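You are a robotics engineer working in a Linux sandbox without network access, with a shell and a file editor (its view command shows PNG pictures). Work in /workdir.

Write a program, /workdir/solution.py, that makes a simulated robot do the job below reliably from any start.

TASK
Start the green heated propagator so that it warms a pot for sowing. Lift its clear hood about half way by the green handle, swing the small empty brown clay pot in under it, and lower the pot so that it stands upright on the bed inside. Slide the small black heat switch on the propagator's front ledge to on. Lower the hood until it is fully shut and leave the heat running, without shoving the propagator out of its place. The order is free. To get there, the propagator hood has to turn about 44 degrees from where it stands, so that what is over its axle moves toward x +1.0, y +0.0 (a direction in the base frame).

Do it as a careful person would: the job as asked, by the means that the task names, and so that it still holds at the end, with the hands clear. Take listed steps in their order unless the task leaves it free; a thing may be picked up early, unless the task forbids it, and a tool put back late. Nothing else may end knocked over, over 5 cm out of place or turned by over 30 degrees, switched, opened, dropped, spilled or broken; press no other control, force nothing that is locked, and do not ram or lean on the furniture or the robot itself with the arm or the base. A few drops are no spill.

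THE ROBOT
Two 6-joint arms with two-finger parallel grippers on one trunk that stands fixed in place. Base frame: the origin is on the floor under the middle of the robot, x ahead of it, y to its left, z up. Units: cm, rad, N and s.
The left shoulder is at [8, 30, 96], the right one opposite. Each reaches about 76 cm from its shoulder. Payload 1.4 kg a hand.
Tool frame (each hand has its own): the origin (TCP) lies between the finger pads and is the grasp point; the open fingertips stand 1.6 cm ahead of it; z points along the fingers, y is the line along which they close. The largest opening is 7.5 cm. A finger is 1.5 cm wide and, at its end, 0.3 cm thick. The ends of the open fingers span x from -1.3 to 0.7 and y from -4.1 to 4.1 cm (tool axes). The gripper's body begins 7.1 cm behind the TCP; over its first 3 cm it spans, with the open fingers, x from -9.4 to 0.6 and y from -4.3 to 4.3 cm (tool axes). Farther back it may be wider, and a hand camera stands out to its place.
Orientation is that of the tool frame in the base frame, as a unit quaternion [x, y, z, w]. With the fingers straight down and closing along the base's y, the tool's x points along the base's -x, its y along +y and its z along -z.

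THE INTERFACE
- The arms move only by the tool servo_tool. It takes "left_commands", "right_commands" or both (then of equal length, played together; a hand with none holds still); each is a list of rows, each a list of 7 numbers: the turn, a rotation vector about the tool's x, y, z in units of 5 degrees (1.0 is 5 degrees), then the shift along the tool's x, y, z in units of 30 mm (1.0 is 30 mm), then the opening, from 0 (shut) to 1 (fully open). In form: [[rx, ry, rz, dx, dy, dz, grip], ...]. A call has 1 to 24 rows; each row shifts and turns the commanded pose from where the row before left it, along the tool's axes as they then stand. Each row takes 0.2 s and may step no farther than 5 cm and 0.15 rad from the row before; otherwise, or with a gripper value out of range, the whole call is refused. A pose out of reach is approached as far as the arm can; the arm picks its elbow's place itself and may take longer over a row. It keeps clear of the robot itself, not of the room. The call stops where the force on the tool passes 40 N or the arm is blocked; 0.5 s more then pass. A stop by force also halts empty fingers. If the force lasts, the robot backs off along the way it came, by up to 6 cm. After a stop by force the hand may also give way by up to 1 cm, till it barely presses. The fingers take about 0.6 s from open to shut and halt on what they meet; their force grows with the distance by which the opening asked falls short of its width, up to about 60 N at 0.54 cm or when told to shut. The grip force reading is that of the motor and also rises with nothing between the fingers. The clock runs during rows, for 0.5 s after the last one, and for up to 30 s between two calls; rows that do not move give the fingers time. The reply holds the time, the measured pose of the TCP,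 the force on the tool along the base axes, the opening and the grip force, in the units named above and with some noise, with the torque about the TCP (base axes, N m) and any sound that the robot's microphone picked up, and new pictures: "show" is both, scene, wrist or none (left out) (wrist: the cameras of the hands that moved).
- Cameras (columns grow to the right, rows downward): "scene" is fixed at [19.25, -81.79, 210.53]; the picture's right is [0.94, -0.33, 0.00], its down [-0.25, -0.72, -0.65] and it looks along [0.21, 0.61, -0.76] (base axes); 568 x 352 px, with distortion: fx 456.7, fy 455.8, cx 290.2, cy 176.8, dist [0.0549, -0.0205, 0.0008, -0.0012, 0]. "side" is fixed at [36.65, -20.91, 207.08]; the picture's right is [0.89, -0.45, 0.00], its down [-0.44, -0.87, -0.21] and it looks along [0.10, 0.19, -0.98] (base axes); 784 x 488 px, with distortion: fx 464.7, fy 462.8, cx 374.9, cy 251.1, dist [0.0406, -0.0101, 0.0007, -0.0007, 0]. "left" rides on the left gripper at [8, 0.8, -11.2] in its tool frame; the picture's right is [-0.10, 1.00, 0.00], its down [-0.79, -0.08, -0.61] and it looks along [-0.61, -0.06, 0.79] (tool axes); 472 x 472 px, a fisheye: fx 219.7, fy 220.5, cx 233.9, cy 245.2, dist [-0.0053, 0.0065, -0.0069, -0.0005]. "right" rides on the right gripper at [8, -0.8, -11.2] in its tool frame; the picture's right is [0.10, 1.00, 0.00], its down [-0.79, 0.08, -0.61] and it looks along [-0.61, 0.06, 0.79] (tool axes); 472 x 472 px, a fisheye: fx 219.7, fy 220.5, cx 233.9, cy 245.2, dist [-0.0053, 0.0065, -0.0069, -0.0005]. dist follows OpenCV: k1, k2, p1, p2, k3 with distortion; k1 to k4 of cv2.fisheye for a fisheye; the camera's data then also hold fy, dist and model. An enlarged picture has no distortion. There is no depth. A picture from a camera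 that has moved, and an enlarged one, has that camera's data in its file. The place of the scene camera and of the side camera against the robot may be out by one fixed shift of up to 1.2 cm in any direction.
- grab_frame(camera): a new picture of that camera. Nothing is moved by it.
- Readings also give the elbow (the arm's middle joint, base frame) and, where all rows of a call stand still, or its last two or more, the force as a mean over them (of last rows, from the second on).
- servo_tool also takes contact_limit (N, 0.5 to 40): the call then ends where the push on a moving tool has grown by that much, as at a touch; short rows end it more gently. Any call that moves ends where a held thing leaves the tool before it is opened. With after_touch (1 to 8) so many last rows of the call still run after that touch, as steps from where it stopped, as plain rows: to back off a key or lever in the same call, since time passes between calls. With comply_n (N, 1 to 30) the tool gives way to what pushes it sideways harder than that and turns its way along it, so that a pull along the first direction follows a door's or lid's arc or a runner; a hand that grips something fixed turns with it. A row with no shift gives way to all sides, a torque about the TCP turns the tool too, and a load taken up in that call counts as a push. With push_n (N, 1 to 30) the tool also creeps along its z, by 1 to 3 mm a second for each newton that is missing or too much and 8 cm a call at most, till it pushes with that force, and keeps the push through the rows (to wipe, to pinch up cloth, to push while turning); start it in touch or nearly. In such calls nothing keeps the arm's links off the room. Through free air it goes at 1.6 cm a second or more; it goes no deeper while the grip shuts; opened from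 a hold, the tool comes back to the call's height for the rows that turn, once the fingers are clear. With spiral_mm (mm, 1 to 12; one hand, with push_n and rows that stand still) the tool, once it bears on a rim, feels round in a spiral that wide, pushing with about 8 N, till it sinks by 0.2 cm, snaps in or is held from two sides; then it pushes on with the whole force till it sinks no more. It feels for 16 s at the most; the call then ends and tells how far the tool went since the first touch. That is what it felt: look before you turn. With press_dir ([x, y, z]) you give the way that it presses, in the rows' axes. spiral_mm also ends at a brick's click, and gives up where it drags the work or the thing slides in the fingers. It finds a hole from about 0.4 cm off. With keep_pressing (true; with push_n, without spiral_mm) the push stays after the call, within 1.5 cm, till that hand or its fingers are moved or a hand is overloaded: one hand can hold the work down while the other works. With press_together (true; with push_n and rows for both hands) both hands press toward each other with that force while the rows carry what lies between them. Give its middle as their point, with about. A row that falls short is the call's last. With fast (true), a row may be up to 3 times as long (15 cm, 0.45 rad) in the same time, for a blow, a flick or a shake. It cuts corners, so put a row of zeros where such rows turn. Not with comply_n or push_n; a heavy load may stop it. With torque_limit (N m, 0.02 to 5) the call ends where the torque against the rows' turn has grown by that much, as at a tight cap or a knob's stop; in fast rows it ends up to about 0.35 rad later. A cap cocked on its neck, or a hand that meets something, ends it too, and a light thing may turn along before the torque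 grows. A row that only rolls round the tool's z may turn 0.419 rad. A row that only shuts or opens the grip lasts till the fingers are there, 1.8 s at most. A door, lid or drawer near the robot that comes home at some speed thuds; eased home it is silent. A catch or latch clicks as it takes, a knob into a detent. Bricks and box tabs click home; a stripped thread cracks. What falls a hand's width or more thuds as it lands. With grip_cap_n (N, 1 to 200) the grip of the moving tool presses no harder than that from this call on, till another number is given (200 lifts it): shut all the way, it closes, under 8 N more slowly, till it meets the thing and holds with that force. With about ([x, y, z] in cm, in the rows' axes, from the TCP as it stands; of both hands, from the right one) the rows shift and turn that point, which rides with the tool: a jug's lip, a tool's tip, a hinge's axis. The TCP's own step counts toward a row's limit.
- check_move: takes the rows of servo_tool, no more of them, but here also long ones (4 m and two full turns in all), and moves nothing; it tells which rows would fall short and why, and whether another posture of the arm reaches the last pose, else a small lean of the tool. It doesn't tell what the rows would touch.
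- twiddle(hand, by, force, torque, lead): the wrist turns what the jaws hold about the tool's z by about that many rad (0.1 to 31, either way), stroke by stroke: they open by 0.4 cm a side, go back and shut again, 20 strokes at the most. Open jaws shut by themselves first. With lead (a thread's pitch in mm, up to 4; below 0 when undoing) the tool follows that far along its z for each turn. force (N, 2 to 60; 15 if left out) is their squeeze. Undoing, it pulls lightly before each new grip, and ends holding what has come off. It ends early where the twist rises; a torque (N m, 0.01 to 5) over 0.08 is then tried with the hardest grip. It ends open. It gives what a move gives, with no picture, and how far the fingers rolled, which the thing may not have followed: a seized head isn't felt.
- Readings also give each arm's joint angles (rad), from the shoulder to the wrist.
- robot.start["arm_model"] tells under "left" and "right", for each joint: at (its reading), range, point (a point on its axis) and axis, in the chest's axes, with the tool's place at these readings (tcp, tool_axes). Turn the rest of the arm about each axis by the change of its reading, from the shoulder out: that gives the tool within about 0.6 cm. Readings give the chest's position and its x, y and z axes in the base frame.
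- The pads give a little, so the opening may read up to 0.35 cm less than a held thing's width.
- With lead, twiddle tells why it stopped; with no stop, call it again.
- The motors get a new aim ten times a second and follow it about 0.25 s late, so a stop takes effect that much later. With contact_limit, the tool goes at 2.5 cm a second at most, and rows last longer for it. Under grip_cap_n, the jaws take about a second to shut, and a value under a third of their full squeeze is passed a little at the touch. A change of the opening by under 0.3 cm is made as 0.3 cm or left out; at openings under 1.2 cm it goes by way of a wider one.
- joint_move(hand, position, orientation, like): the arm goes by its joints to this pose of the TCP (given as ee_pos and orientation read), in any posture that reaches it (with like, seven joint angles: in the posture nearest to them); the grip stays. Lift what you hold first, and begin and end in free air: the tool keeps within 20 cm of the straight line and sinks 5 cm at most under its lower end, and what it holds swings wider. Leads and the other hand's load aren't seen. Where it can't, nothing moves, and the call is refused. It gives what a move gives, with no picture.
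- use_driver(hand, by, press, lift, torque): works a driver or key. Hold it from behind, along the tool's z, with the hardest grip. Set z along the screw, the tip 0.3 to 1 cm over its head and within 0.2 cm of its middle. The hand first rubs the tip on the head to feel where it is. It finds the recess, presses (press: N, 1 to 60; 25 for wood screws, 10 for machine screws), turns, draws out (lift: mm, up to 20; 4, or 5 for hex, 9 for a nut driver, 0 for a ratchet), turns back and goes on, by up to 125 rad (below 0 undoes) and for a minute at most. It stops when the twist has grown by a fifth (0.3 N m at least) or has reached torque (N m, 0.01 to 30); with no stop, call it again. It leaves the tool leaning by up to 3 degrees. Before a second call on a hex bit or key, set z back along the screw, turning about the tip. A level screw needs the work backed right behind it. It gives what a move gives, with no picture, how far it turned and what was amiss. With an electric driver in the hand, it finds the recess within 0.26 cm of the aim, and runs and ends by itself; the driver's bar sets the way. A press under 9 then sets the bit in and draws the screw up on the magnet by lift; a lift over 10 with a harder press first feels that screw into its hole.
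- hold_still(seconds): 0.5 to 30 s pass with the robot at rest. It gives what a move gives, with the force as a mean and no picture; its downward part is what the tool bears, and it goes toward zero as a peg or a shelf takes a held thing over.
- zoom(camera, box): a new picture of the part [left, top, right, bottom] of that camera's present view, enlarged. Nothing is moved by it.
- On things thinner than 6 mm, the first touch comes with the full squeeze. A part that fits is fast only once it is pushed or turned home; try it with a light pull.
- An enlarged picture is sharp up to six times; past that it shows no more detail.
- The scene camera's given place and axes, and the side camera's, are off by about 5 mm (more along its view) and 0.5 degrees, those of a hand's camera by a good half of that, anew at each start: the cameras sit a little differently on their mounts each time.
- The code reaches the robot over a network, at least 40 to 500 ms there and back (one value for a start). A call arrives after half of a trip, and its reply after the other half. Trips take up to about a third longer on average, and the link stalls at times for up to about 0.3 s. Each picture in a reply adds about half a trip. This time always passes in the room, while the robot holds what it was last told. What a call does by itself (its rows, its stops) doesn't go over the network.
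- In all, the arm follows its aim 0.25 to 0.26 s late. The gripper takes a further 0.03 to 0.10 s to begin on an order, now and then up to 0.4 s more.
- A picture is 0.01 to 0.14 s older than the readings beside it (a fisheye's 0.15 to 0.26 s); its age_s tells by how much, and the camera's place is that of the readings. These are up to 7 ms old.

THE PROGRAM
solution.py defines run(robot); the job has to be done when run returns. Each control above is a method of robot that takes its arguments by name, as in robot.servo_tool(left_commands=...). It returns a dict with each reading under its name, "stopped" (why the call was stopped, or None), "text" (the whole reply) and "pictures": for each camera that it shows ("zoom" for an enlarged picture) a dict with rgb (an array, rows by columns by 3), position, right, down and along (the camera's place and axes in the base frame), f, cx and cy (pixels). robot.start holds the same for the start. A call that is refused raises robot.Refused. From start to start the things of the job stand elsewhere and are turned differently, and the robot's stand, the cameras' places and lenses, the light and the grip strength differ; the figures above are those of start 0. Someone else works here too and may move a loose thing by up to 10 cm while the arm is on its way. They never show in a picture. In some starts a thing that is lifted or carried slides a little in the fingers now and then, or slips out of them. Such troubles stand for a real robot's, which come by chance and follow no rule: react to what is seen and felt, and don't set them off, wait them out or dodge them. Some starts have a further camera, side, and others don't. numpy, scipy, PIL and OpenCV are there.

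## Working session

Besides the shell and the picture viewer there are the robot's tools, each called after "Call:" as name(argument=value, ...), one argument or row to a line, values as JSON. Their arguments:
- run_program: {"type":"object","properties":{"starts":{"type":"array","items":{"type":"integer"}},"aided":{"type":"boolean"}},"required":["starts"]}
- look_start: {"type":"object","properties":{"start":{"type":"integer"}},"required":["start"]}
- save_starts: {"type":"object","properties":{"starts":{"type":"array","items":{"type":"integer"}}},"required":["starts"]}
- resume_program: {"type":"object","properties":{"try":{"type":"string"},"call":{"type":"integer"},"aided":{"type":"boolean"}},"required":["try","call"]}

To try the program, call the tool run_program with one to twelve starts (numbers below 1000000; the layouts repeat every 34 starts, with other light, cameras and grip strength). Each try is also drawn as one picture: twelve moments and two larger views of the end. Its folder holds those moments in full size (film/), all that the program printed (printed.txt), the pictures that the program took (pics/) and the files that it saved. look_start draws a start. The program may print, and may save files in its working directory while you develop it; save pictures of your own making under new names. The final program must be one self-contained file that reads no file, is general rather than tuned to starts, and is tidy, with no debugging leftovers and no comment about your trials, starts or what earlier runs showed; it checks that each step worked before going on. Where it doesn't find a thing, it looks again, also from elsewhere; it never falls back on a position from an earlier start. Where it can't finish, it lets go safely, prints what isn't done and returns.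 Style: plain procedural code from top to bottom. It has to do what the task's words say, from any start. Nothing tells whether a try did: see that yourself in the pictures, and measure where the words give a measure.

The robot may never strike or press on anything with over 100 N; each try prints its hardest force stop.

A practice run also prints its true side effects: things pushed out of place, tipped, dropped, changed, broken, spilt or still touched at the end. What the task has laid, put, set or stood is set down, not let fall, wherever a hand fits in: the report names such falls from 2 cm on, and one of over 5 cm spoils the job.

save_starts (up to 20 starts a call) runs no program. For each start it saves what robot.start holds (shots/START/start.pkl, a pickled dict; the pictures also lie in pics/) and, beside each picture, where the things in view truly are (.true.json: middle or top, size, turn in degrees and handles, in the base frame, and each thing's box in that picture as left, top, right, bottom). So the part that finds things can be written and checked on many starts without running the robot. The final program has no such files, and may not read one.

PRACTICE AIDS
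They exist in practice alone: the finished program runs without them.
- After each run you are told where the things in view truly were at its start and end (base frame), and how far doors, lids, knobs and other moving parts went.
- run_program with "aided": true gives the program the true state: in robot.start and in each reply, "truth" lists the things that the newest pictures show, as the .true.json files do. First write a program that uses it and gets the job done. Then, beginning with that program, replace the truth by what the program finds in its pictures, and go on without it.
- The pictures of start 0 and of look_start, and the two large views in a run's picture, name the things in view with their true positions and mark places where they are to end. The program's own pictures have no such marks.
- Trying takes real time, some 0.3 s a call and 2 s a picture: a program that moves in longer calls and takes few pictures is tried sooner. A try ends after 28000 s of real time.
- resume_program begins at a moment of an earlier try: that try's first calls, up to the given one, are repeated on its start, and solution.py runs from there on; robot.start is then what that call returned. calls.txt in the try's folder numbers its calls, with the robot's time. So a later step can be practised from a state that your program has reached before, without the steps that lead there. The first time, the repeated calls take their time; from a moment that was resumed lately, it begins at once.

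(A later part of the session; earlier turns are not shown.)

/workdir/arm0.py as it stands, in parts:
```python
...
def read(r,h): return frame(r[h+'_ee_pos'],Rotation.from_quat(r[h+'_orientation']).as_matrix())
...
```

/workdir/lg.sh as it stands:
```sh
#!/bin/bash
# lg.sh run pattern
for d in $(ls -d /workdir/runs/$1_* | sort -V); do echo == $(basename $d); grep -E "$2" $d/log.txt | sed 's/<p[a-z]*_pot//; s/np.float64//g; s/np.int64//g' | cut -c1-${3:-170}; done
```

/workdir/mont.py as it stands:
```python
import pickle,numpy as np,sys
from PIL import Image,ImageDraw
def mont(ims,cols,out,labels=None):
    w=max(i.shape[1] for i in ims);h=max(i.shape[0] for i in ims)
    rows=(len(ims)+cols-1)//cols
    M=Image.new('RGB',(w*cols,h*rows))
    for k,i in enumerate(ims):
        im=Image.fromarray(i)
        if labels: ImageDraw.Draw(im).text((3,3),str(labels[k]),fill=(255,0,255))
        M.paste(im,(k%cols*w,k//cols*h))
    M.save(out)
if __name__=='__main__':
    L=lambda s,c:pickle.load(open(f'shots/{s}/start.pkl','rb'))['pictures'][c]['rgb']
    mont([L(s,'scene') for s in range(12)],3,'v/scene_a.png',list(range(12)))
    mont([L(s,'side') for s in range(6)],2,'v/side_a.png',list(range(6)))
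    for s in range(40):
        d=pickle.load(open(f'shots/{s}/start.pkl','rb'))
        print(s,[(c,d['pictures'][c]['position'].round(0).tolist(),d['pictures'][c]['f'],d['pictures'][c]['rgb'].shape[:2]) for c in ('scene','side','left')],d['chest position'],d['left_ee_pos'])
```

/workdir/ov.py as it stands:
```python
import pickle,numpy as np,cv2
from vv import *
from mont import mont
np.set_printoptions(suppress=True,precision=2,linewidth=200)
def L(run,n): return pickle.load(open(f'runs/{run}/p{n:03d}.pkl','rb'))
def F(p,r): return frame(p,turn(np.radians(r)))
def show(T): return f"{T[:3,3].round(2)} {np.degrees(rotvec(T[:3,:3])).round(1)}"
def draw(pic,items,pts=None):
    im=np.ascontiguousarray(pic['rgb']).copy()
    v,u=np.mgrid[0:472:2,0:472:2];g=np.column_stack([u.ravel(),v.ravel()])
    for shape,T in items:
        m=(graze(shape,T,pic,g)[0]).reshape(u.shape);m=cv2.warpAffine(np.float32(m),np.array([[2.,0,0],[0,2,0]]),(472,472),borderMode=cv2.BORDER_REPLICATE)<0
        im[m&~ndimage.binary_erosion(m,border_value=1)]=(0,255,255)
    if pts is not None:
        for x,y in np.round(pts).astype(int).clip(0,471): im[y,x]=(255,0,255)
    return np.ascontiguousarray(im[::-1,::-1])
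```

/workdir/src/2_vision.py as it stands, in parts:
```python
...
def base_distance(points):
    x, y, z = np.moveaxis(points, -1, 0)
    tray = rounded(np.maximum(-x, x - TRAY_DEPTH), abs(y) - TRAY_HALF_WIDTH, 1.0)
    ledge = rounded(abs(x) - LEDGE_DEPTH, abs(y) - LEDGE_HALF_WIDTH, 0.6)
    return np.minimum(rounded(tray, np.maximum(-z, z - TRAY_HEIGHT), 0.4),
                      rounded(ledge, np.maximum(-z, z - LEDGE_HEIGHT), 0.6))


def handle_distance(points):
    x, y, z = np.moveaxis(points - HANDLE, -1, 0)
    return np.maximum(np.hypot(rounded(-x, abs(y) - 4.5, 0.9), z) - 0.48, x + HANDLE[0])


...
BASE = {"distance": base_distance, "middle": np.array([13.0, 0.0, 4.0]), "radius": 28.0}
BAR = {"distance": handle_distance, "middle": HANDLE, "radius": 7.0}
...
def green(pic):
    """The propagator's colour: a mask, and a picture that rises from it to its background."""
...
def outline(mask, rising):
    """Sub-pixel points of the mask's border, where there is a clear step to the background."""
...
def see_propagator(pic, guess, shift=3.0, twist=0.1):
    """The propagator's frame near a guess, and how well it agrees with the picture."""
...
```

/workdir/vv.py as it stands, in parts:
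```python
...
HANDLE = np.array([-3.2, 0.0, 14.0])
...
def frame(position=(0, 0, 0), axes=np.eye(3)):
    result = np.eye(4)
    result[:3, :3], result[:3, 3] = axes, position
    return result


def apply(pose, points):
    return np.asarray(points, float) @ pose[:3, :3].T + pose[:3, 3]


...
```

View /workdir/start0/pics/000_scene.png

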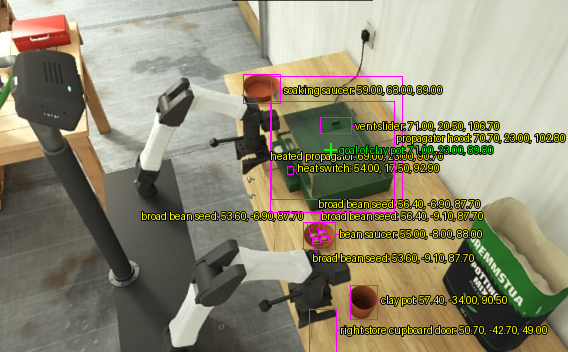

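```bash
cd /workdir && ls runs/010_start10 | head -80; cut -c1-220 runs/010_start10/log.txt | sed 's/np.float64//g' | head -150
```

```text
calls.txt
film
film.png
log.txt
p001.pkl
p003.pkl
p006.pkl
p008.pkl
p010.pkl
p014.pkl
p016.pkl
p020.pkl
p022.pkl
p027.pkl
p029.pkl
p031.pkl
p040.pkl
p043.pkl
p044.pkl
p047.pkl
p051.pkl
p054.pkl
p059.pkl
p062.pkl
p065.pkl
p068.pkl
p069.pkl
p073.pkl
p074.pkl
p083.pkl
p093.pkl
pics
printed.txt
solution.py
   mount [ 0.26 -0.02 -0.21] 0.99
#1 pic left  
      TRUE hood -0.0 sw 0.0 prop [69.0, 33.0, 90.7] 0.0 pot [55.7, -27.8, 90.5] tilt 0
#2 t=1 l travel at [34.76 30.22 89.43] lag [ 0.04 -0.06 -0.14] trim [0. 0. 0.] F=[4 0 1] w=7.49 gf=0.0   
   mount [-0.16  0.38 -0.01] 0.99
#3 pic right  
#4 t=3 r travel at [ 34.75 -29.7   89.29] lag [ 0.01  0.01 -0.12] trim [0. 0. 0.] F=[4 0 0] w=7.49 gf=0.1   
#5 t=5 l travel<find_propagator at [ 36.26  29.14 109.5 ] lag [ 0.26  0.14 -0.5 ] trim [0. 0. 0.] F=[-1  0 -2] w=7.49 gf=0.1   
   mount [ 0.29 -0.05 -0.33] 0.89
#6 pic left find_propagator 
   search prop [56.45 33.88 86.88] [2.  0.5 0.1] 0.9
#7 t=7 l travel<heat_is_on<switch_on at [ 44.44  30.33 102.11] lag [-0.15 -0.01  0.24] trim [0. 0. 0.] F=[ 0 -1  1] w=7.49 gf=0.1   
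   mount [ 0.22 -0.04 -0.26] 0.9
#8 pic left sight_propagator<heat_is_on<switch_on 
   sight prop [56.42 33.72 86.95] [1.6 0.4 1. ] 0.77
   switch 0.1 False hood 0.0
#9 t=8 l travel<slide_switch<switch_on at [47.22 26.08 95.43] lag [-0.    0.05  0.29] trim [0. 0. 0.] F=[0 0 3] w=7.49 gf=0.0   
   mount [ 0.2  -0.01 -0.16] 0.99
#10 pic left sight_propagator<slide_switch<switch_on 
   sight prop [56.29 33.21 87.05] [0.7 0.9 1.4] 0.93
#11 t=10 l settle<slide_switch<switch_on at [50.75 25.49 94.27] lag [-0.34  0.05 -0.22] trim [0. 0. 0.] F=[-4  1  0] w=7.49 gf=0.0   
#12 t=11 l settle<slide_switch<switch_on at [51.26 25.46 94.79] lag [-0.16  0.06  0.08] trim [ 0.3 -0.   0.2] F=[-4  0  0] w=7.49 gf=0.1   
#13 t=12 l settle<slide_switch<switch_on at [51.26 25.4  94.72] lag [0.01 0.02 0.31] trim [ 0.2 -0.1 -0.1] F=[-2  0  1] w=7.49 gf=0.0   
   mount [ 0.22 -0.07  0.18] 0.74
#14 pic left sight_propagator<slide_switch<switch_on 
   sight prop [56.19 33.02 87.12] [0.6 1.3 1.5] 0.87
#15 t=13 l settle<slide_switch<switch_on at [53.1  25.33 93.94] lag [-0.3   0.09 -0.13] trim [ 0.2 -0.1 -0.1] F=[-4  0  1] w=7.49 gf=0.1   
   mount [ 0.15 -0.02 -0.32] 0.79
#16 pic left sight_propagator<slide_switch<switch_on 
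   sight prop [56.14 33.16 87.08] [0.7 1.5 1.6] 0.92
#17 t=14 l settle<slide_switch<switch_on at [53.15 24.93 93.83] lag [-0.24  0.3   0.01] trim [ 0.2 -0.1 -0.1] F=[-3  0  0] w=7.49 gf=0.1   
#18 t=16 l settle<slide_switch<switch_on at [53.33 24.58 94.  ] lag [-0.13  0.19  0.11] trim [ 0.2 -0.3 -0. ] F=[-3  1  0] w=7.49 gf=0.0   
   tips [-1.9  -4.66  5.93] [ -1.89 -12.15   5.9 ]
#19 t=18 l slide_switch<switch_on at [53.33 24.46 92.76] lag [0.24 0.41 0.73] trim [ 0.2 -0.3 -0. ] F=[0 2 3] w=7.49 gf=0.0   
   mount [ 1.03  0.56 -1.68] 0.57
#20 pic left sight_propagator<slide_switch<switch_on 
   sight prop [56.12 32.86 87.24] [0.8 1.3 0.8] 0.9
   tips [-1.5  -4.49  5.41] [ -1.92 -11.77   3.71]
#21 t=20 l slide_switch<switch_on at [53.4  24.19 92.77] lag [0.31 0.14 0.74] trim [ 0.2 -0.3 -0. ] F=[-1  2  2] w=5.3 gf=29.2   
      TRUE hood -0.0 sw 1.4 prop [69.0, 33.0, 90.7] 0.0 pot [55.7, -27.8, 90.5] tilt 0
#22 pic left sight_propagator<slide_switch<switch_on 
   sight prop [56.16 33.   87.26] [0.8 1.2 0.7] 0.86
   tips [-1.51 -5.96  5.16] [ -1.81 -11.13   3.99]
#23 t=21 l travel<relax<slide_switch<switch_on at [53.4  24.24 92.81] lag [0.   0.05 0.04] trim [0. 0. 0.] F=[0 1 1] w=5.3 gf=29.8   
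#24 t=23 l set_opening<slide_switch<switch_on at [53.4  24.21 92.81] lag [0.   0.02 0.04] trim [0. 0. 0.] F=[0 1 1] w=6.82 gf=0.1   
#25 t=25 l slide_switch<switch_on at [47.58 25.24 95.68] lag [ 0.33 -0.02  0.02] trim [0. 0. 0.] F=[ 4 -1 -1] w=6.82 gf=0.0   
#26 t=27 l travel<heat_is_on<switch_on at [ 44.44  30.33 101.98] lag [-0.15 -0.01  0.11] trim [0. 0. 0.] F=[-2  0 -1] w=7.49 gf=0.1   
   mount [ 0.2   0.02 -0.3 ] 0.92
#27 pic left sight_propagator<heat_is_on<switch_on 
   sight prop [56.43 33.7  86.96] [1.6 0.4 1. ] 0.72
   switch 1.53 True hood 0.0
#28 t=31 l travel<take_handle at [ 44.58  33.29 101.23] lag [ 0.01 -0.09  0.26] trim [0. 0. 0.] F=[-1  0  3] w=4.01 gf=0.1   
#29 pic left sight_propagator<take_handle 
   sight prop [56.39 33.35 86.9 ] [0.3 0.2 1.4] 0.7
#30 t=32 l take_handle at [ 49.14  33.02 100.64] lag [-0.31 -0.09 -0.28] trim [0. 0. 0.] F=[-3  1  2] w=4.01 gf=0.1   
#31 pic left sight_propagator<take_handle 
   sight prop [55.58 32.62 87.9 ] [-4.2 -3.7 -2.3] 0.53
#32 t=34 l settle<take_handle at [ 51.37  33.68 101.43] lag [-0.33 -0.09 -0.2 ] trim [0. 0. 0.] F=[-4 -1  2] w=4.01 gf=0.0   
#33 t=35 l settle<take_handle at [ 51.79  33.76 102.01] lag [-0.23 -0.1   0.18] trim [0.3 0.1 0.2] F=[-3  0  1] w=4.01 gf=0.1   
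#34 t=36 l settle<take_handle at [ 51.86  33.74 101.54] lag [-0.07 -0.13  0.09] trim [ 0.2  0.1 -0.2] F=[-1  0  2] w=4.01 gf=0.1   
#35 t=40 l set_opening<grip_handle<take_handle at [ 51.89  33.71 100.93] lag [-0.04 -0.16 -0.52] trim [ 0.2  0.1 -0.2] F=[-2 -1  1] w=1.06 gf=22.0   
      TRUE hood 0.1 sw 1.4 prop [69.0, 33.0, 90.7] 0.0 pot [55.7, -27.8, 90.5] tilt 0
#36 t=41 l set_opening<swing_hood<lift_hood at [ 51.93  33.71 100.99] lag [-0.   -0.16 -0.46] trim [ 0.2  0.1 -0.2] F=[0 0 1] w=1.34 gf=0.0   
      TRUE hood -0.0 sw 1.4 prop [69.0, 33.0, 90.7] 0.0 pot [55.7, -27.8, 90.5] tilt 0
#37 t=46 l swing_hood<lift_hood at [ 67.65  34.22 123.73] lag [ 0.36 -0.76 -2.19] trim [ 0.2  0.1 -0.2] F=[-7 -1 -4] w=1.37 gf=1.2   
      TRUE hood 47.6 sw 1.4 prop [69.0, 33.0, 90.7] 0.0 pot [55.7, -27.8, 90.5] tilt 0
   hood angle 48.88
#38 t=47 l set_opening<swing_hood<lift_hood at [ 67.65  34.22 123.73] lag [ 0.36 -0.76 -2.19] trim [ 0.2  0.1 -0.2] F=[-6  0 -3] w=1.37 gf=0.3   
#39 t=48 l swing_hood<lift_hood at [ 68.31  34.23 124.15] lag [ 0.45 -0.76 -2.12] trim [ 0.2  0.1 -0.2] F=[-8  0 -6] w=1.37 gf=1.3   
      TRUE hood 48.9 sw 1.4 prop [69.0, 33.0, 90.7] 0.0 pot [55.7, -27.8, 90.5] tilt 0
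   hood angle 50.29
#40 pic left lift_hood 
#41 t=50 l set_opening<grip_handle<lift_hood at [ 68.34  34.23 124.06] lag [ 0.48 -0.76 -2.21] trim [ 0.2  0.1 -0.2] F=[-3 -2  0] w=1.06 gf=20.1   
#42 t=52 r travel<find_pot at [ 36.14 -28.96 109.49] lag [ 0.14  0.04 -0.51] trim [0. 0. 0.] F=[ 0 -1 -2] w=7.49 gf=0.1   
   mount [-0.12  0.41 -0.02] 0.99
#43 pic right find_pot 
   search pot [ 56.52 -26.49  87.26] [ 1.3 -1.2  0.2] 0.83
   mount [-0.12  0.41 -0.02] 0.99
#44 pic right sight_propagator 
   sight prop [54.88 34.96 88.83] [ 1.2 -0.4  1.6] 0.9
   check every row is in reach
   choice 36
#46 t=54 r travel<pick_pot at [ 49.54 -29.38 102.19] lag [-0.05  0.19  0.42] trim [0. 0. 0.] F=[1 0 2] w=3.6 gf=0.1   
#47 pic right sight_pot<pick_pot 
   sight pot [ 56.14 -27.77  87.57] [ 0.3 -2.8  0.2] 0.91
#48 t=56 r pick_pot at [ 55.43 -30.83  99.13] lag [-0.43  0.23 -0.04] trim [0. 0. 0.] F=[-5  1  0] w=3.6 gf=0.0   
#49 t=57 r settle<pick_pot at [ 56.01 -30.88  98.05] lag [0.06 0.17 0.77] trim [0. 0. 0.] F=[0 1 4] w=3.6 gf=0.0   
#50 t=58 r settle<pick_pot at [ 55.84 -31.06  97.21] lag [-0.06  0.17  0.71] trim [-0.1 -0.2 -0.8] F=[-2  1  2] w=3.6 gf=0.2   
#51 pic right sight_pot<pick_pot 
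   sight pot [ 55.87 -28.17  87.53] [ 0.3 -2.6 -2.1] 0.84
#52 t=59 r pick_pot at [ 55.7  -31.47  96.69] lag [0.03 0.15 0.72] trim [-0.1 -0.2 -0.8] F=[0 1 2] w=3.6 gf=0.0   
#53 t=61 r settle<pick_pot at [ 55.85 -31.43  93.03] lag [0.03 0.17 0.56] trim [-0.1 -0.2 -0.8] F=[-1  1  1] w=3.6 gf=0.0   
#54 pic right sight_pot<pick_pot 
   sight pot [ 55.66 -28.16  87.55] [ 0.1 -1.6 -4.7] 0.94
   tool in grasp [ 0.16 -0.04  0.2 ] [-0.5 -1.4  0.3] 0.0
#55 t=63 r set_opening<pick_pot at [ 55.85 -31.39  93.  ] lag [0.03 0.21 0.53] trim [-0.1 -0.2 -0.8] F=[-2 -1  2] w=1.49 gf=0.2   
      TRUE hood 48.9 sw 1.4 prop [69.0, 33.0, 90.7] 0.0 pot [55.7, -28.1, 90.5] tilt 0
#56 t=64 r set_opening<pick_pot at [ 55.94 -31.52  93.19] lag [0.12 0.08 0.72] trim [-0.1 -0.2 -0.8] F=[-2  0  2] w=1.1 gf=50.2   
      TRUE hood 48.9 sw 1.4 prop [69.0, 33.0, 90.7] 0.0 pot [56.0, -28.2, 90.7] tilt 3
   check every row is in reach
   choice 0
#58 t=66 r travel<carry<place_pot at [ 55.76 -31.3   96.72] lag [-0.63  0.13 -1.98] trim [0. 0. 0.] F=[ 1  1 -4] w=0.79 gf=50.6   
      TRUE hood 48.9 sw 1.4 prop [69.0, 33.0, 90.7] 0.0 pot [55.9, -27.8, 93.8] tilt 6
#59 pic right sight_pot<sight_held<place_pot 
   sight pot [ 56.05 -28.33  91.02] [-2.  -4.5 -2.2] 0.86
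   tool in pot [ 0.09 -3.17  5.59] [ 8.1 40.   2.9] 0.79
   check right hand would fall short: row 10, 11, 12 (row 10: the arm is stretched; short by 0.5 cm and 0.07 rad; no clear posture reaches the last pose from h
   choice 9
#61 t=71 r travel<carry<place_pot at [66.36  0.45 98.14] lag [-0.26 -0.54 -0.85] trim [0. 0. 0.] F=[-13  -6  -5] w=0.79 gf=49.5   
      TRUE hood 48.9 sw 1.4 prop [69.0, 33.0, 90.7] 0.0 pot [65.2, 3.5, 95.3] tilt 10
#62 pic right sight_pot<sight_held<place_pot 
   sight pot [65.38  3.69 92.72] [ 4.  -7.1 23.9] 0.91
   tool in pot [ 0.04 -3.14  5.57] [ 7.2 39.8  2.6] 0.79
   check right hand would fall short: row 8, 9, 10, 11, 12 (row 8: the arm is stretched; short by 0.4 cm and 0.07 rad; no clear posture reaches the last pose f
   choice 15
#64 t=73 r travel<carry<place_pot at [ 65.85   0.46 103.32] lag [-0.21 -0.25 -2.82] trim [0. 0. 0.] F=[-5 -3 -6] w=0.79 gf=50.4   
      TRUE hood 48.9 sw 1.4 prop [69.0, 33.0, 90.7] 0.0 pot [64.8, 3.6, 100.4] tilt 14
#65 pic right sight_pot<sight_held<place_pot 
   sight pot [65.32  3.8  97.87] [  4.7 -11.5  16.1] 0.87
   tool in pot [ 0.03 -3.16  5.58] [ 7.9 39.7  2.9] 0.79
   check right hand would fall short: row 10, 11, 12 (row 10: the arm is stretched; short by 0.5 cm and 0.07 rad; no clear posture reaches the last pose from h
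   choice 9
#67 t=75 r travel<carry<place_pot at [ 56.9   10.56 105.34] lag [ 0.01 -0.31 -0.64] trim [0. 0. 0.] F=[-3 -2 -2] w=0.79 gf=50.2   
      TRUE hood 48.9 sw 1.4 prop [69.0, 33.0, 90.7] 0.0 pot [55.0, 13.2, 102.3] tilt 11
#68 pic right sight_pot<sight_held<place_pot 
   sight pot [55.34 13.57 99.79] [ 5.1 -6.9 26.2] 0.92
   tool in pot [ 0.02 -3.17  5.68] [ 7.3 39.3  2.6] 0.79
#69 pic right sight_propagator<place_pot 
   sight prop [55.59 33.7  88.45] [ 1.  -0.5  2.2] 0.75
   POT local [ -1.25 -20.24  15.16] true-est [0.25 0.44 0.14] tilt 7.5 11
   check right hand would fall short: row 5, 6, 7, 8, 9, 10, 11, 12, 13, 14 (row 5: the arm is stretched; short by 0.3 cm and 0.07 rad; no clear posture reache
   choice (6.3, 18)
   check right hand would fall short: row 4, 5, 6, 7, 8, 9, 10, 11, 12 (row 4: the arm is stretched; short by 0.3 cm and 0.035 rad; no clear posture reaches th
   choice 27
#72 t=78 r travel<carry<place_pot at [ 61.32  14.67 105.76] lag [-0.37 -0.42 -0.64] trim [0. 0. 0.] F=[-6 -6 -2] w=0.79 gf=50.1   
      TRUE hood 48.9 sw 1.4 prop [69.0, 33.0, 90.7] 0.0 pot [60.8, 18.1, 102.9] tilt 28
#73 pic right sight_pot<sight_held<place_pot 
   sight pot [ 62.03  18.58 100.72] [ 10.8 -24.3   6.1] 0.82
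   tool in pot [-0.01 -3.16  5.59] [ 8.2 39.8  3. ] 0.79
   POT local [  4.56 -15.76  15.62] true-est [0.24 0.86 0.28] tilt 25.74 28
#74 pic right sight_propagator<place_pot 
   sight prop [56.74 33.45 87.84] [ 0.5 -1.   3.4] 0.72
   POT local [  3.23 -15.66  16.08] true-est [ 1.57  0.76 -0.18] tilt 25.51 28
#75 t=81 r place_pot at [62.2  15.59 98.88] lag [-0.41 -0.24 -0.89] trim [0.4 0.4 0. ] F=[1 2 0] w=0.79 gf=50.5   
      TRUE hood 48.9 sw 1.4 prop [69.0, 33.0, 90.7] 0.0 pot [61.0, 18.8, 95.8] tilt 21
   POT local [  5.18 -15.08   8.66] true-est [-0.18  0.88  0.14] tilt 18.48 21
#76 t=83 r place_pot at [62.52 15.81 97.22] lag [-0.25 -0.11 -0.01] trim [0.4 0.4 0. ] F=[2 2 1] w=0.79 gf=50.5   
      TRUE hood 48.9 sw 1.4 prop [69.0, 33.0, 90.7] 0.0 pot [61.3, 19.0, 94.2] tilt 21
   POT local [  5.48 -14.89   7.02] true-est [-0.18  0.89  0.18] tilt 18.15 21
#77 t=85 r lower_until_it_stands at [62.63 15.94 97.14] lag [-0.14  0.02  0.81] trim [0.4 0.4 0. ] F=[-1  0  1] w=0.79 gf=50.2   
```

```bash
cd /workdir && for s in 0 10; do echo == $s; grep -A1 -E "hood|handle" runs/010_start$s/log.txt | grep -A1 -E "^#.*(_hood|_handle)" | grep -v '^--' | sed 's/np.float64//g; s/ pot \[.*//' | cut -c1-230; done; grep -A1 -E "^#.*(_hood)" runs/009_start0/log.txt | grep -v '^--'| sed 's/ pot \[.*//' | cut -c1-250
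```

```text
== 0
#28 t=42 l travel<take_handle at [ 44.87  22.9  101.79] lag [ 0.09 -0.11  0.31] trim [0. 0. 0.] F=[ 0 -2  3] w=4.0 gf=0.2   
#29 pic left sight_propagator<take_handle 
   sight prop [57.37 23.34 87.43] [-1.3 -9.8  0.9] 0.51
#30 t=44 l take_handle at [ 46.61  23.3  100.77] lag [-1.48 -0.2   0.73] trim [0. 0. 0.] F=[-2  1  2] w=4.0 gf=0.0  ['left hand out of reach, approached as far as the arm can: row 2 (row 2: joint 4 at its end (1 is at the shoulder
#31 pic left sight_propagator<take_handle 
   sight prop [56.24 23.17 87.77] [-1.1 -2.1  0.7] 0.8
#32 t=47 l settle<take_handle at [ 52.67  23.41 101.8 ] lag [-0.06  0.02  0.15] trim [0. 0. 0.] F=[ 0  0 -1] w=4.0 gf=0.1   
#33 t=50 l set_opening<grip_handle<take_handle at [ 52.75  23.38 101.95] lag [ 0.02 -0.01  0.3 ] trim [0. 0. 0.] F=[-2  0  0] w=0.88 gf=25.9   
      TRUE hood 0.0 sw 1.4 prop [69.0, 23.0, 90.7] 0.0
#34 t=52 l set_opening<swing_hood<lift_hood at [ 52.75  23.38 101.7 ] lag [ 0.02 -0.01  0.05] trim [0. 0. 0.] F=[-2  0 -2] w=1.4 gf=0.6   
      TRUE hood -0.0 sw 1.4 prop [69.0, 23.0, 90.7] 0.0
#35 t=57 l swing_hood<lift_hood at [ 68.84  23.84 125.11] lag [ 0.08 -0.2  -0.59] trim [0. 0. 0.] F=[-8  1 -4] w=1.4 gf=0.2   
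      TRUE hood 46.2 sw 1.4 prop [69.0, 23.0, 90.7] 0.0
#36 pic left lift_hood 
#37 t=60 l set_opening<grip_handle<lift_hood at [ 68.92  23.82 124.77] lag [ 0.16 -0.22 -0.93] trim [0. 0. 0.] F=[-6  1 -1] w=0.68 gf=53.0   
      TRUE hood 46.3 sw 1.4 prop [69.0, 23.0, 90.7] 0.0
#82 t=125 l set_opening<swing_hood<lower_hood at [ 68.88  23.85 125.17] lag [ 0.12 -0.19 -0.53] trim [0. 0. 0.] F=[-5  0 -2] w=1.4 gf=0.2   
#83 t=130 l swing_hood<lower_hood at [ 52.64  23.82 113.04] lag [-0.53  0.38  9.04] trim [0. 0. 0.] F=[5 3 7] w=1.36 gf=0.1   
      TRUE hood 19.5 sw 1.4 prop [64.0, 22.7, 90.7] -1.0
#84 t=132 l set_opening<swing_hood<lower_hood at [ 52.64  23.82 113.04] lag [-0.53  0.38  9.04] trim [0. 0. 0.] F=[4 2 6] w=1.36 gf=0.0   
#85 t=138 l swing_hood<lower_hood at [ 52.72  23.83 113.11] lag [ 0.21  0.48 13.23] trim [0. 0. 0.] F=[6 0 5] w=1.36 gf=0.0   
      TRUE hood 19.7 sw 1.4 prop [64.0, 22.7, 90.7] -1.0
#86 t=142 l swing_hood<lower_hood at [ 51.59  23.81 110.95] lag [-0.92  0.46 11.07] trim [0. 0. 0.] F=[-1  2  7] w=1.32 gf=0.2   
      TRUE hood 15.8 sw 1.4 prop [64.0, 22.7, 90.7] -1.0
#87 t=143 l set_opening<swing_hood<lower_hood at [ 51.59  23.81 110.94] lag [-0.92  0.46 11.06] trim [0. 0. 0.] F=[-1  2  8] w=1.32 gf=0.0   
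#88 t=149 l swing_hood<lower_hood at [ 52.17  23.85 112.13] lag [-0.18  0.55 14.64] trim [0. 0. 0.] F=[2 2 7] w=1.36 gf=0.0   
      TRUE hood 17.9 sw 1.4 prop [64.0, 22.7, 90.7] -1.0
#89 t=153 l swing_hood<lower_hood at [ 51.59  23.77 109.95] lag [-0.76  0.47 12.46] trim [0. 0. 0.] F=[-7  3 19] w=1.28 gf=0.2   
      TRUE hood 15.0 sw 1.4 prop [64.0, 22.7, 90.7] -1.0
#90 t=156 l travel<relax<lower_hood at [ 51.3   23.9  111.11] lag [-0.29  0.13  1.16] trim [0. 0. 0.] F=[ 1 -2  2] w=1.38 gf=0.0  ['left hand out of reach, approached as far as the arm can: row 12 (row 12: joint 4 at its end (1 is
      TRUE hood 15.1 sw 1.4 prop [64.1, 22.7, 90.7] -1.0
#91 t=158 l set_opening<lower_hood at [ 51.06  23.96 111.76] lag [-0.24  0.06  0.65] trim [0. 0. 0.] F=[-4  1  6] w=3.44 gf=0.1   
      TRUE hood 14.6 sw 1.4 prop [64.4, 22.7, 90.7] -1.0
#92 t=161 l lower_hood at [ 43.48  23.26 111.31] lag [-0.26 -0.01  9.98] trim [0. 0. 0.] F=[9 2 6] w=3.44 gf=0.1   
      TRUE hood 15.2 sw 1.4 prop [56.4, 21.6, 90.7] -4.0
== 10
#28 t=31 l travel<take_handle at [ 44.58  33.29 101.23] lag [ 0.01 -0.09  0.26] trim [0. 0. 0.] F=[-1  0  3] w=4.01 gf=0.1   
#29 pic left sight_propagator<take_handle 
   sight prop [56.39 33.35 86.9 ] [0.3 0.2 1.4] 0.7
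#30 t=32 l take_handle at [ 49.14  33.02 100.64] lag [-0.31 -0.09 -0.28] trim [0. 0. 0.] F=[-3  1  2] w=4.01 gf=0.1   
#31 pic left sight_propagator<take_handle 
   sight prop [55.58 32.62 87.9 ] [-4.2 -3.7 -2.3] 0.53
#32 t=34 l settle<take_handle at [ 51.37  33.68 101.43] lag [-0.33 -0.09 -0.2 ] trim [0. 0. 0.] F=[-4 -1  2] w=4.01 gf=0.0   
#33 t=35 l settle<take_handle at [ 51.79  33.76 102.01] lag [-0.23 -0.1   0.18] trim [0.3 0.1 0.2] F=[-3  0  1] w=4.01 gf=0.1   
#34 t=36 l settle<take_handle at [ 51.86  33.74 101.54] lag [-0.07 -0.13  0.09] trim [ 0.2  0.1 -0.2] F=[-1  0  2] w=4.01 gf=0.1   
#35 t=40 l set_opening<grip_handle<take_handle at [ 51.89  33.71 100.93] lag [-0.04 -0.16 -0.52] trim [ 0.2  0.1 -0.2] F=[-2 -1  1] w=1.06 gf=22.0   
      TRUE hood 0.1 sw 1.4 prop [69.0, 33.0, 90.7] 0.0
#36 t=41 l set_opening<swing_hood<lift_hood at [ 51.93  33.71 100.99] lag [-0.   -0.16 -0.46] trim [ 0.2  0.1 -0.2] F=[0 0 1] w=1.34 gf=0.0   
      TRUE hood -0.0 sw 1.4 prop [69.0, 33.0, 90.7] 0.0
#37 t=46 l swing_hood<lift_hood at [ 67.65  34.22 123.73] lag [ 0.36 -0.76 -2.19] trim [ 0.2  0.1 -0.2] F=[-7 -1 -4] w=1.37 gf=1.2   
      TRUE hood 47.6 sw 1.4 prop [69.0, 33.0, 90.7] 0.0
#38 t=47 l set_opening<swing_hood<lift_hood at [ 67.65  34.22 123.73] lag [ 0.36 -0.76 -2.19] trim [ 0.2  0.1 -0.2] F=[-6  0 -3] w=1.37 gf=0.3   
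#39 t=48 l swing_hood<lift_hood at [ 68.31  34.23 124.15] lag [ 0.45 -0.76 -2.12] trim [ 0.2  0.1 -0.2] F=[-8  0 -6] w=1.37 gf=1.3   
      TRUE hood 48.9 sw 1.4 prop [69.0, 33.0, 90.7] 0.0
#40 pic left lift_hood 
#41 t=50 l set_opening<grip_handle<lift_hood at [ 68.34  34.23 124.06] lag [ 0.48 -0.76 -2.21] trim [ 0.2  0.1 -0.2] F=[-3 -2  0] w=1.06 gf=20.1   
#42 t=52 r travel<find_pot at [ 36.14 -28.96 109.49] lag [ 0.14  0.04 -0.51] trim [0. 0. 0.] F=[ 0 -1 -2] w=7.49 gf=0.1   
#85 t=98 l set_opening<swing_hood<lower_hood at [ 68.35  34.26 124.14] lag [ 0.49 -0.73 -2.13] trim [ 0.2  0.1 -0.2] F=[-3 -1 -2] w=1.34 gf=0.4   
#86 t=103 l swing_hood<lower_hood at [ 52.35  34.03 104.2 ] lag [0.04 0.01 0.4 ] trim [ 0.2  0.1 -0.2] F=[0 2 2] w=1.34 gf=0.1   
   hood angle 4.55
#87 t=104 l set_opening<swing_hood<lower_hood at [ 52.35  34.03 104.19] lag [0.04 0.01 0.39] trim [ 0.2  0.1 -0.2] F=[-1  0  3] w=1.34 gf=0.1   
#88 t=108 l swing_hood<lower_hood at [ 51.96  33.79 100.03] lag [0.2  0.04 0.36] trim [ 0.2  0.1 -0.2] F=[1 0 2] w=1.34 gf=0.0   
   hood angle -2.58
#89 t=109 l travel<relax<lower_hood at [51.97 33.81 99.99] lag [ 0.01  0.02 -0.04] trim [0. 0. 0.] F=[ 0  0 -1] w=1.34 gf=0.1   
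#90 t=110 l set_opening<lower_hood at [51.97 33.81 99.98] lag [ 0.01  0.02 -0.05] trim [0. 0. 0.] F=[0 1 0] w=3.55 gf=0.0   
#91 t=113 l lower_hood at [ 42.86  34.   100.99] lag [ 0.14 -0.1  -0.04] trim [0. 0. 0.] F=[ 3  0 -3] w=3.55 gf=0.1   
#92 t=116 l travel<heat_is_on at [ 42.48  31.18 102.17] lag [-0.05 -0.01 -0.07] trim [0. 0. 0.] F=[-2 -2 -2] w=7.49 gf=0.0   
#27 t=40 l travel<lift_hood at [ 44.73  22.95 101.81] lag [ 0.   -0.07  0.24] trim [0. 0. 0.] F=[ 0 -1  2] w=7.5 gf=0.2   
   mount [-1.42  0.25  1.56] 0.59
#28 pic left sight_propagator<lift_hood 
   sight prop [55.86 23.09 88.1 ] [-1.  -1.6  1.1] 0.8
#29 t=42 l lift_hood at [ 48.24  23.21 101.67] lag [-0.23  0.01 -0.23] trim [0. 0. 0.] F=[-1  0 -2] w=4.0 gf=0.0   
#30 pic left sight_propagator<lift_hood 
   sight prop [55.8  23.05 88.11] [-0.8 -1.6  1.3] 0.64
#31 t=45 l settle<lift_hood at [ 52.1   23.23 102.2 ] lag [-0.3   0.05  0.18] trim [0. 0. 0.] F=[-3  0  1] w=4.0 gf=0.0   
#32 t=46 l settle<lift_hood at [ 52.37  23.13 102.06] lag [-0.32 -0.01  0.23] trim [ 0.3 -0.  -0.2] F=[-4 -1  1] w=4.0 gf=0.1   
#33 t=48 l set_opening<lift_hood at [ 52.44  23.09 101.88] lag [-0.25 -0.05  0.05] trim [ 0.3 -0.  -0.2] F=[-3  1  2] w=1.0 gf=0.4   
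#34 pic left lift_hood 
#35 t=54 l swing_hood<lift_hood at [ 66.86  23.49 123.53] lag [-2.05 -0.36 -2.22] trim [ 0.3 -0.  -0.2] F=[-8  1 -4] w=1.0 gf=0.4   
      TRUE hood 42.7 sw 1.4 prop [69.0, 23.1, 90.7] 0.0
#36 t=56 l swing_hood<lift_hood at [ 68.8   23.55 124.95] lag [-0.11 -0.3  -0.8 ] trim [ 0.3 -0.  -0.2] F=[-8  1 -4] w=1.0 gf=0.6   
      TRUE hood 46.6 sw 1.4 prop [69.0, 23.1, 90.7] 0.0
#37 pic left lift_hood 
#38 t=59 r travel<find_pot at [ 36.17 -29.02 109.6 ] lag [ 0.17 -0.02 -0.4 ] trim [0. 0. 0.] F=[ 1 -1  0] w=7.5 gf=0.1   
#83 t=130 l swing_hood<shut_hood at [ 53.19  24.57 104.03] lag [ 0.04  1.39 -0.14] trim [ 0.3 -0.  -0.2] F=[ 0 -1  0] w=1.0 gf=0.1 stopped in row 23 (left hand): the held thing left the tool; the commanded pose is now the measured one ['stopped in ro
      TRUE hood 3.6 sw 1.4 prop [69.3, 26.7, 90.7] -3.0
#84 t=131 l swing_hood<shut_hood at [ 52.93  24.18 103.95] lag [ 0.07  0.95 -0.41] trim [0. 0. 0.] F=[3 2 1] w=1.02 gf=2.3   
      TRUE hood 3.4 sw 1.4 prop [69.3, 26.7, 90.7] -3.0
#85 t=135 l swing_hood<shut_hood at [ 52.32  23.78 101.8 ] lag [0.22 0.64 2.15] trim [0. 0. 0.] F=[4 1 4] w=1.0 gf=60.1   
      TRUE hood -0.0 sw 1.4 prop [69.3, 26.7, 90.7] -3.0
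#86 t=136 l travel<relax<shut_hood at [ 52.3   23.89 101.9 ] lag [-0.02  0.11  0.1 ] trim [0. 0. 0.] F=[0 2 1] w=0.98 gf=59.9   
#87 t=138 l set_opening<shut_hood at [ 52.35  23.8  101.89] lag [0.03 0.02 0.09] trim [0. 0. 0.] F=[-1  1  0] w=3.48 gf=0.1   
#88 t=141 l shut_hood at [ 43.58  22.89 101.92] lag [ 0.18 -0.09  0.16] trim [0. 0. 0.] F=[ 3 -1  0] w=3.48 gf=0.1   
#89 t=145 l travel<heat_is_on at [ 43.24  19.88 103.04] lag [-0.2  -0.12  0.24] trim [0. 0. 0.] F=[-2  0  0] w=7.48 gf=0.0   
```

```bash
cd /workdir && ls runs/010_start0/*.pkl | tr '\n' ' '; grep "pic left" runs/010_start0/log.txt; cat arm0.py | head -60
```

```text
runs/010_start0/p001.pkl runs/010_start0/p003.pkl runs/010_start0/p006.pkl runs/010_start0/p008.pkl runs/010_start0/p010.pkl runs/010_start0/p014.pkl runs/010_start0/p016.pkl runs/010_start0/p020.pkl runs/010_start0/p022.pkl runs/010_start0/p027.pkl runs/010_start0/p029.pkl runs/010_start0/p031.pkl runs/010_start0/p036.pkl runs/010_start0/p039.pkl runs/010_start0/p040.pkl runs/010_start0/p043.pkl runs/010_start0/p047.pkl runs/010_start0/p050.pkl runs/010_start0/p055.pkl runs/010_start0/p058.pkl runs/010_start0/p061.pkl runs/010_start0/p064.pkl runs/010_start0/p065.pkl runs/010_start0/p069.pkl runs/010_start0/p070.pkl runs/010_start0/p080.pkl runs/010_start0/p094.pkl #1 pic left  
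#6 pic left find_propagator 
#8 pic left sight_propagator<heat_is_on<switch_on 
#10 pic left sight_propagator<slide_switch<switch_on 
#14 pic left sight_propagator<slide_switch<switch_on 
#16 pic left sight_propagator<slide_switch<switch_on 
#20 pic left sight_propagator<slide_switch<switch_on 
#22 pic left sight_propagator<slide_switch<switch_on 
#27 pic left sight_propagator<heat_is_on<switch_on 
#29 pic left sight_propagator<take_handle 
#31 pic left sight_propagator<take_handle 
#36 pic left lift_hood 
#94 pic left sight_propagator<heat_is_on 

def tool_axes(yaw,pitch,roll=0):
    R0=np.array([[0,0,1],[0,1,0],[-1,0,0.]])
    return Rotation.from_euler('ZY',[yaw,pitch],degrees=True).as_matrix()@R0@Rotation.from_euler('z',roll,degrees=True).as_matrix()
def read(r,h): return frame(r[h+'_ee_pos'],Rotation.from_quat(r[h+'_orientation']).as_matrix())
def rows_to(A,B,g,step=3.0,rstep=0.12):
    rv=rotvec(A[:3,:3].T@B[:3,:3]);dp=B[:3,3]-A[:3,3]
    n=int(max(1,np.ceil(np.linalg.norm(dp)/step),np.ceil(np.linalg.norm(rv)/rstep)))
    return [[float(x) for x in [*(rv/n/np.radians(5)),*((A[:3,:3]@turn(rv*i/n)).T@dp/n/3),g]] for i in range(n)]
S={}
def tr(r,n):
    for t in r.get('truth',[]):
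        if t['name']==n: return t
    return {}
def go(robot,h,T,g,step=3.0,tag='',**k):
    rows=rows_to(S[h],T,g,step)
    for i in range(0,len(rows),24): r=robot.servo_tool(**{h+'_commands':rows[i:i+24]},**k)
    S[h]=T;Q=read(r,h)
    print(f"{tag} t={r['t']} {h} pos={Q[:3,3]} err={(Q-T)[:3,3].round(2)} rerr={np.degrees(rotvec(Q[:3,:3]@T[:3,:3].T)).round(1)} F={r[h+'_force']} w={r[h+'_grip_width']} gf={r[h+'_gripper_force']} stop={r['stopped']}",
      'hood',tr(r,'propagator hood').get('now'),'sw',tr(r,'heat switch').get('now'),'prop',tr(r,'heated propagator').get('centre'),tr(r,'heated propagator').get('yaw'),'pot',tr(r,'clay pot').get('centre'),tr(r,'clay pot').get('tilt'),[l for l in r['text'].split('\n') if not l.startswith(('left','right','chest','t:'))])
    return r
def see(pic,guess,shape=shut_shape):
    px=outline(pic,green_mask(pic['rgb']),pic['rgb'][...,0],30)
    T,miss=fit(shape,pic,px,guess,np.array([3,3,3,.1,.1,.1]),30,np.array([13,0,4.]))
    print('see',T[:3,3].round(2),np.degrees(rotvec(T[:3,:3])).round(2),(abs(miss)<.005).sum())
    return T
```

```bash
cd /workdir && sed -n '82,93p' runs/010_start0/calls.txt | cut -c1-400; grep -E "^#(83|90|30) " runs/010_start0/log.txt | cut -c100-600; grep -B1 "26.7" runs/009_start0/log.txt | head -4 | cut -c1-250; ls runs/010_start0/film
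```

```text
82 125.4 s servo_tool
83 130.3 s servo_tool
84 132.0 s servo_tool
85 137.7 s servo_tool
86 141.6 s servo_tool
87 143.3 s servo_tool
88 148.9 s servo_tool
89 153.0 s servo_tool
90 156.3 s servo_tool
91 158.2 s servo_tool
92 161.1 s servo_tool
93 165.2 s servo_tool
2] w=4.0 gf=0.0  ['left hand out of reach, approached as far as the arm can: row 2 (row 2: joint 4 at its end (1 is at the shoulder); short by 1.5 cm and 0.07 rad)'] 
 F=[5 3 7] w=1.36 gf=0.1   
.] F=[ 1 -2  2] w=1.38 gf=0.0  ['left hand out of reach, approached as far as the arm can: row 12 (row 12: joint 4 at its end (1 is at the shoulder); short by 0.7 cm and 0.035 rad)'] 
#83 t=130 l swing_hood<shut_hood at [ 53.19  24.57 104.03] lag [ 0.04  1.39 -0.14] trim [ 0.3 -0.  -0.2] F=[ 0 -1  0] w=1.0 gf=0.1 stopped in row 23 (left hand): the held thing left the tool; the commanded pose is now the measured one ['stopped in ro
      TRUE hood 3.6 sw 1.4 prop [69.3, 26.7, 90.7] -3.0 pot [61.3, 2.3, 90.5] tilt 0
#84 t=131 l swing_hood<shut_hood at [ 52.93  24.18 103.95] lag [ 0.07  0.95 -0.41] trim [0. 0. 0.] F=[3 2 1] w=1.02 gf=2.3   
      TRUE hood 3.4 sw 1.4 prop [69.3, 26.7, 90.7] -3.0 pot [61.3, 2.3, 90.5] tilt 0
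00_0s.png
01_12s.png
02_28s.png
03_42s.png
04_52s.png
05_63s.png
06_82s.png
07_94s.png
08_105s.png
09_120s.png
10_149s.png
11_166s.png
```

View /workdir/runs/010_start0/film.png

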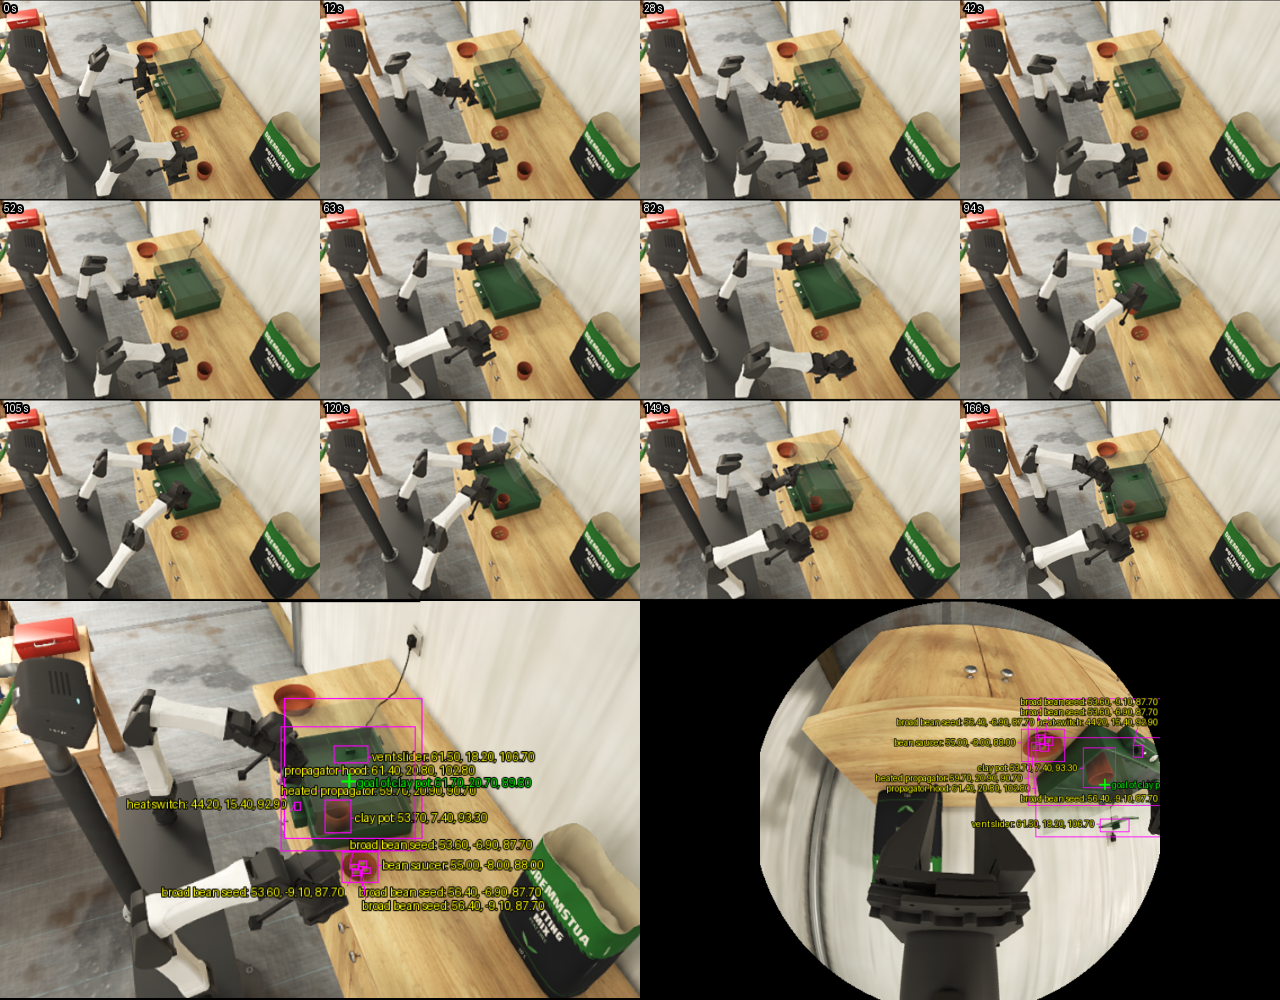

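```bash
cd /workdir && python -c "
from PIL import Image
a=Image.open('runs/010_start0/film/10_149s.png');b=Image.open('runs/010_start0/film/09_120s.png');print(a.size)
W,H=a.size
box=(int(.25*W),int(.1*H),int(.75*W),int(.7*H))
a=a.crop(box).resize((640,480),Image.LANCZOS);b=b.crop(box).resize((640,480),Image.LANCZOS)
c=Image.new('RGB',(1280,480));c.paste(b,(0,0));c.paste(a,(640,0));c.save('v/a.png')"
```

```text
(640, 400)
```

View /workdir/v/a.png

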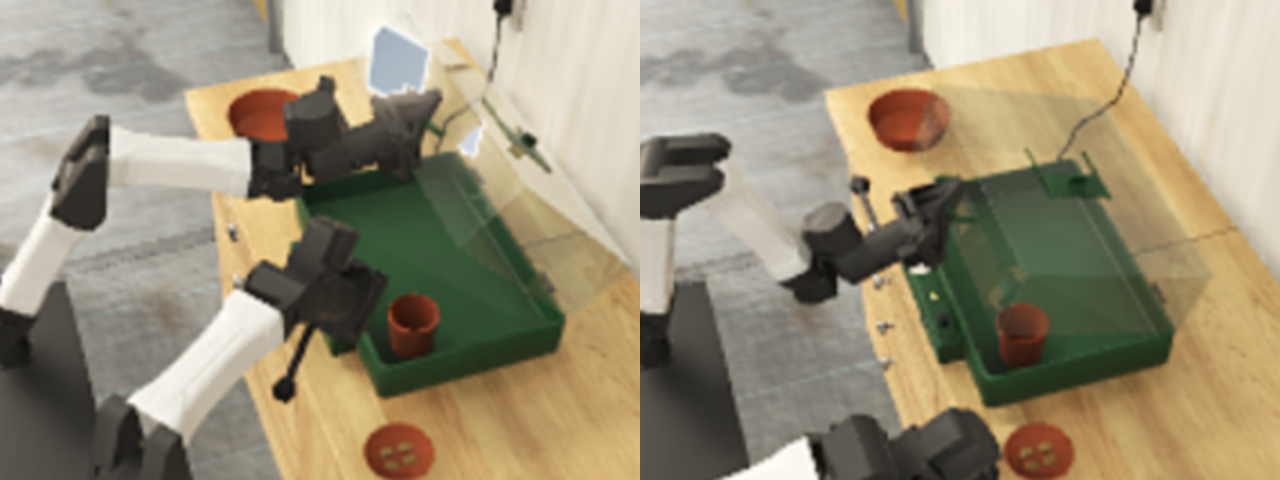

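```bash
cd /workdir && ./lg.sh 010 'pic left sight_propagator<take_handle' ; cat > t9.py <<'E'
from ov import *
import re,glob
ims=[];names=[]
SHUT={"distance":lambda p:np.minimum(base_distance(p),handle_distance(p)),"middle":BASE['middle'],"radius":28.}
for s in (0,10,15,28):
    run=f'010_start{s}';txt=open(f'runs/{run}/log.txt').read()
    ns=[int(x) for x in re.findall(r'#(\d+) pic left sight_propagator<take_handle',txt)]
    n0=[int(x) for x in re.findall(r'#(\d+) pic left sight_propagator<heat_is_on<sw',txt)][-1]
    yc={0:23,10:33,15:28,28:23}[s]
    P,sc=see_propagator(L(run,n0)['pic'],frame([56,yc,87]));print(s,show(P),sc)
    for n in ns:
        pic=L(run,n)['pic'];Q,sc=see_propagator(pic,P,2.0);print('  ',n,show(Q),round(sc,2),apply(Q,HANDLE))
        Q2,sc=see_propagator(pic,P,2.0,0.03);print('     tight',show(Q2),round(sc,2),apply(Q2,HANDLE))
        ims.append(draw(pic,[(BASE,Q),(BAR,Q)],outline(*green(pic))));names.append(f'{s}:{n}')
mont(ims,4,'v/a.png',names)
E
python t9.py
```

```text
== 010_start0
#29 pic left sight_propagator<take_handle 
#31 pic left sight_propagator<take_handle 
== 010_start10
#29 pic left sight_propagator<take_handle 
#31 pic left sight_propagator<take_handle 
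== 010_start15
#28 pic left sight_propagator<take_handle 
#30 pic left sight_propagator<take_handle 
#31 pic left sight_propagator<take_handle 
== 010_start28
#27 pic left sight_propagator<take_handle 
#29 pic left sight_propagator<take_handle 
0 [56.83 23.19 88.16] [ 0.  -1.8  0.4] 0.7334883720930232
   29 [57.29 23.33 87.5 ] [-1.1 -9.7  1.1] 0.5 [ 51.77  23.52 100.75]
     tight [55.89 23.1  88.11] [-1.1 -1.6  1.1] 0.66 [ 52.3   23.29 102.01]
   31 [55.97 23.12 87.94] [-1.  -1.8  1.1] 0.81 [ 52.33  23.31 101.84]
     tight [56.01 23.13 87.93] [-1.  -1.8  0.8] 0.81 [ 52.37  23.32 101.82]
10 [56.43 33.7  86.96] [1.6 0.4 1. ] 0.720044117835661
   29 [56.39 33.35 86.9 ] [0.3 0.2 1.4] 0.7 [ 53.25  33.2  100.91]
     tight [56.39 33.35 86.9 ] [0.3 0.2 1.4] 0.7 [ 53.24  33.2  100.91]
   31 [55.57 32.62 87.91] [-4.2 -3.7 -2.3] 0.53 [ 51.49  33.78 101.63]
     tight [56.31 33.   86.91] [-0.   0.2  1.5] 0.61 [ 53.15  32.92 100.92]
15 [57.06 27.83 88.89] [-3.8 -3.5  3.1] 0.7977103885032274
   28 [56.67 27.28 88.57] [-6.3 -8.4  0.5] 0.63 [ 51.45  28.75 101.87]
     tight [55.61 27.1  89.13] [-6.1 -3.7  0.5] 0.68 [ 51.51  28.54 102.82]
   30 [55.72 27.27 88.78] [-5.6 -3.9  0.3] 0.88 [ 51.57  28.6  102.46]
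     tight [56.44 27.42 88.22] [-4.4 -4.4  1.7] 0.85 [ 52.17  28.38 101.9 ]
   31 [55.44 27.21 88.99] [-5.9 -3.7  0.1] 0.82 [ 51.34  28.63 102.68]
     tight [55.14 27.18 89.12] [-5.8 -3.4  1.2] 0.75 [ 51.1   28.5  102.83]
28 [56.37 23.63 86.77] [-0.9  0.6  2.8] 0.7756194086006521
   27 [56.45 22.65 86.07] [-3.1  1.2  1.6] 0.66 [ 53.53  23.33 100.12]
     tight [56.45 22.63 86.08] [-3.1  1.2  1.7] 0.66 [ 53.52  23.3  100.13]
   29 [56.32 22.35 86.54] [-6.1 -2.7 -0.6] 0.64 [ 52.47  23.87 100.29]
     tight [54.52 22.21 88.36] [-2.5 -0.8  2.4] 0.53 [ 51.12  22.67 102.31]
```

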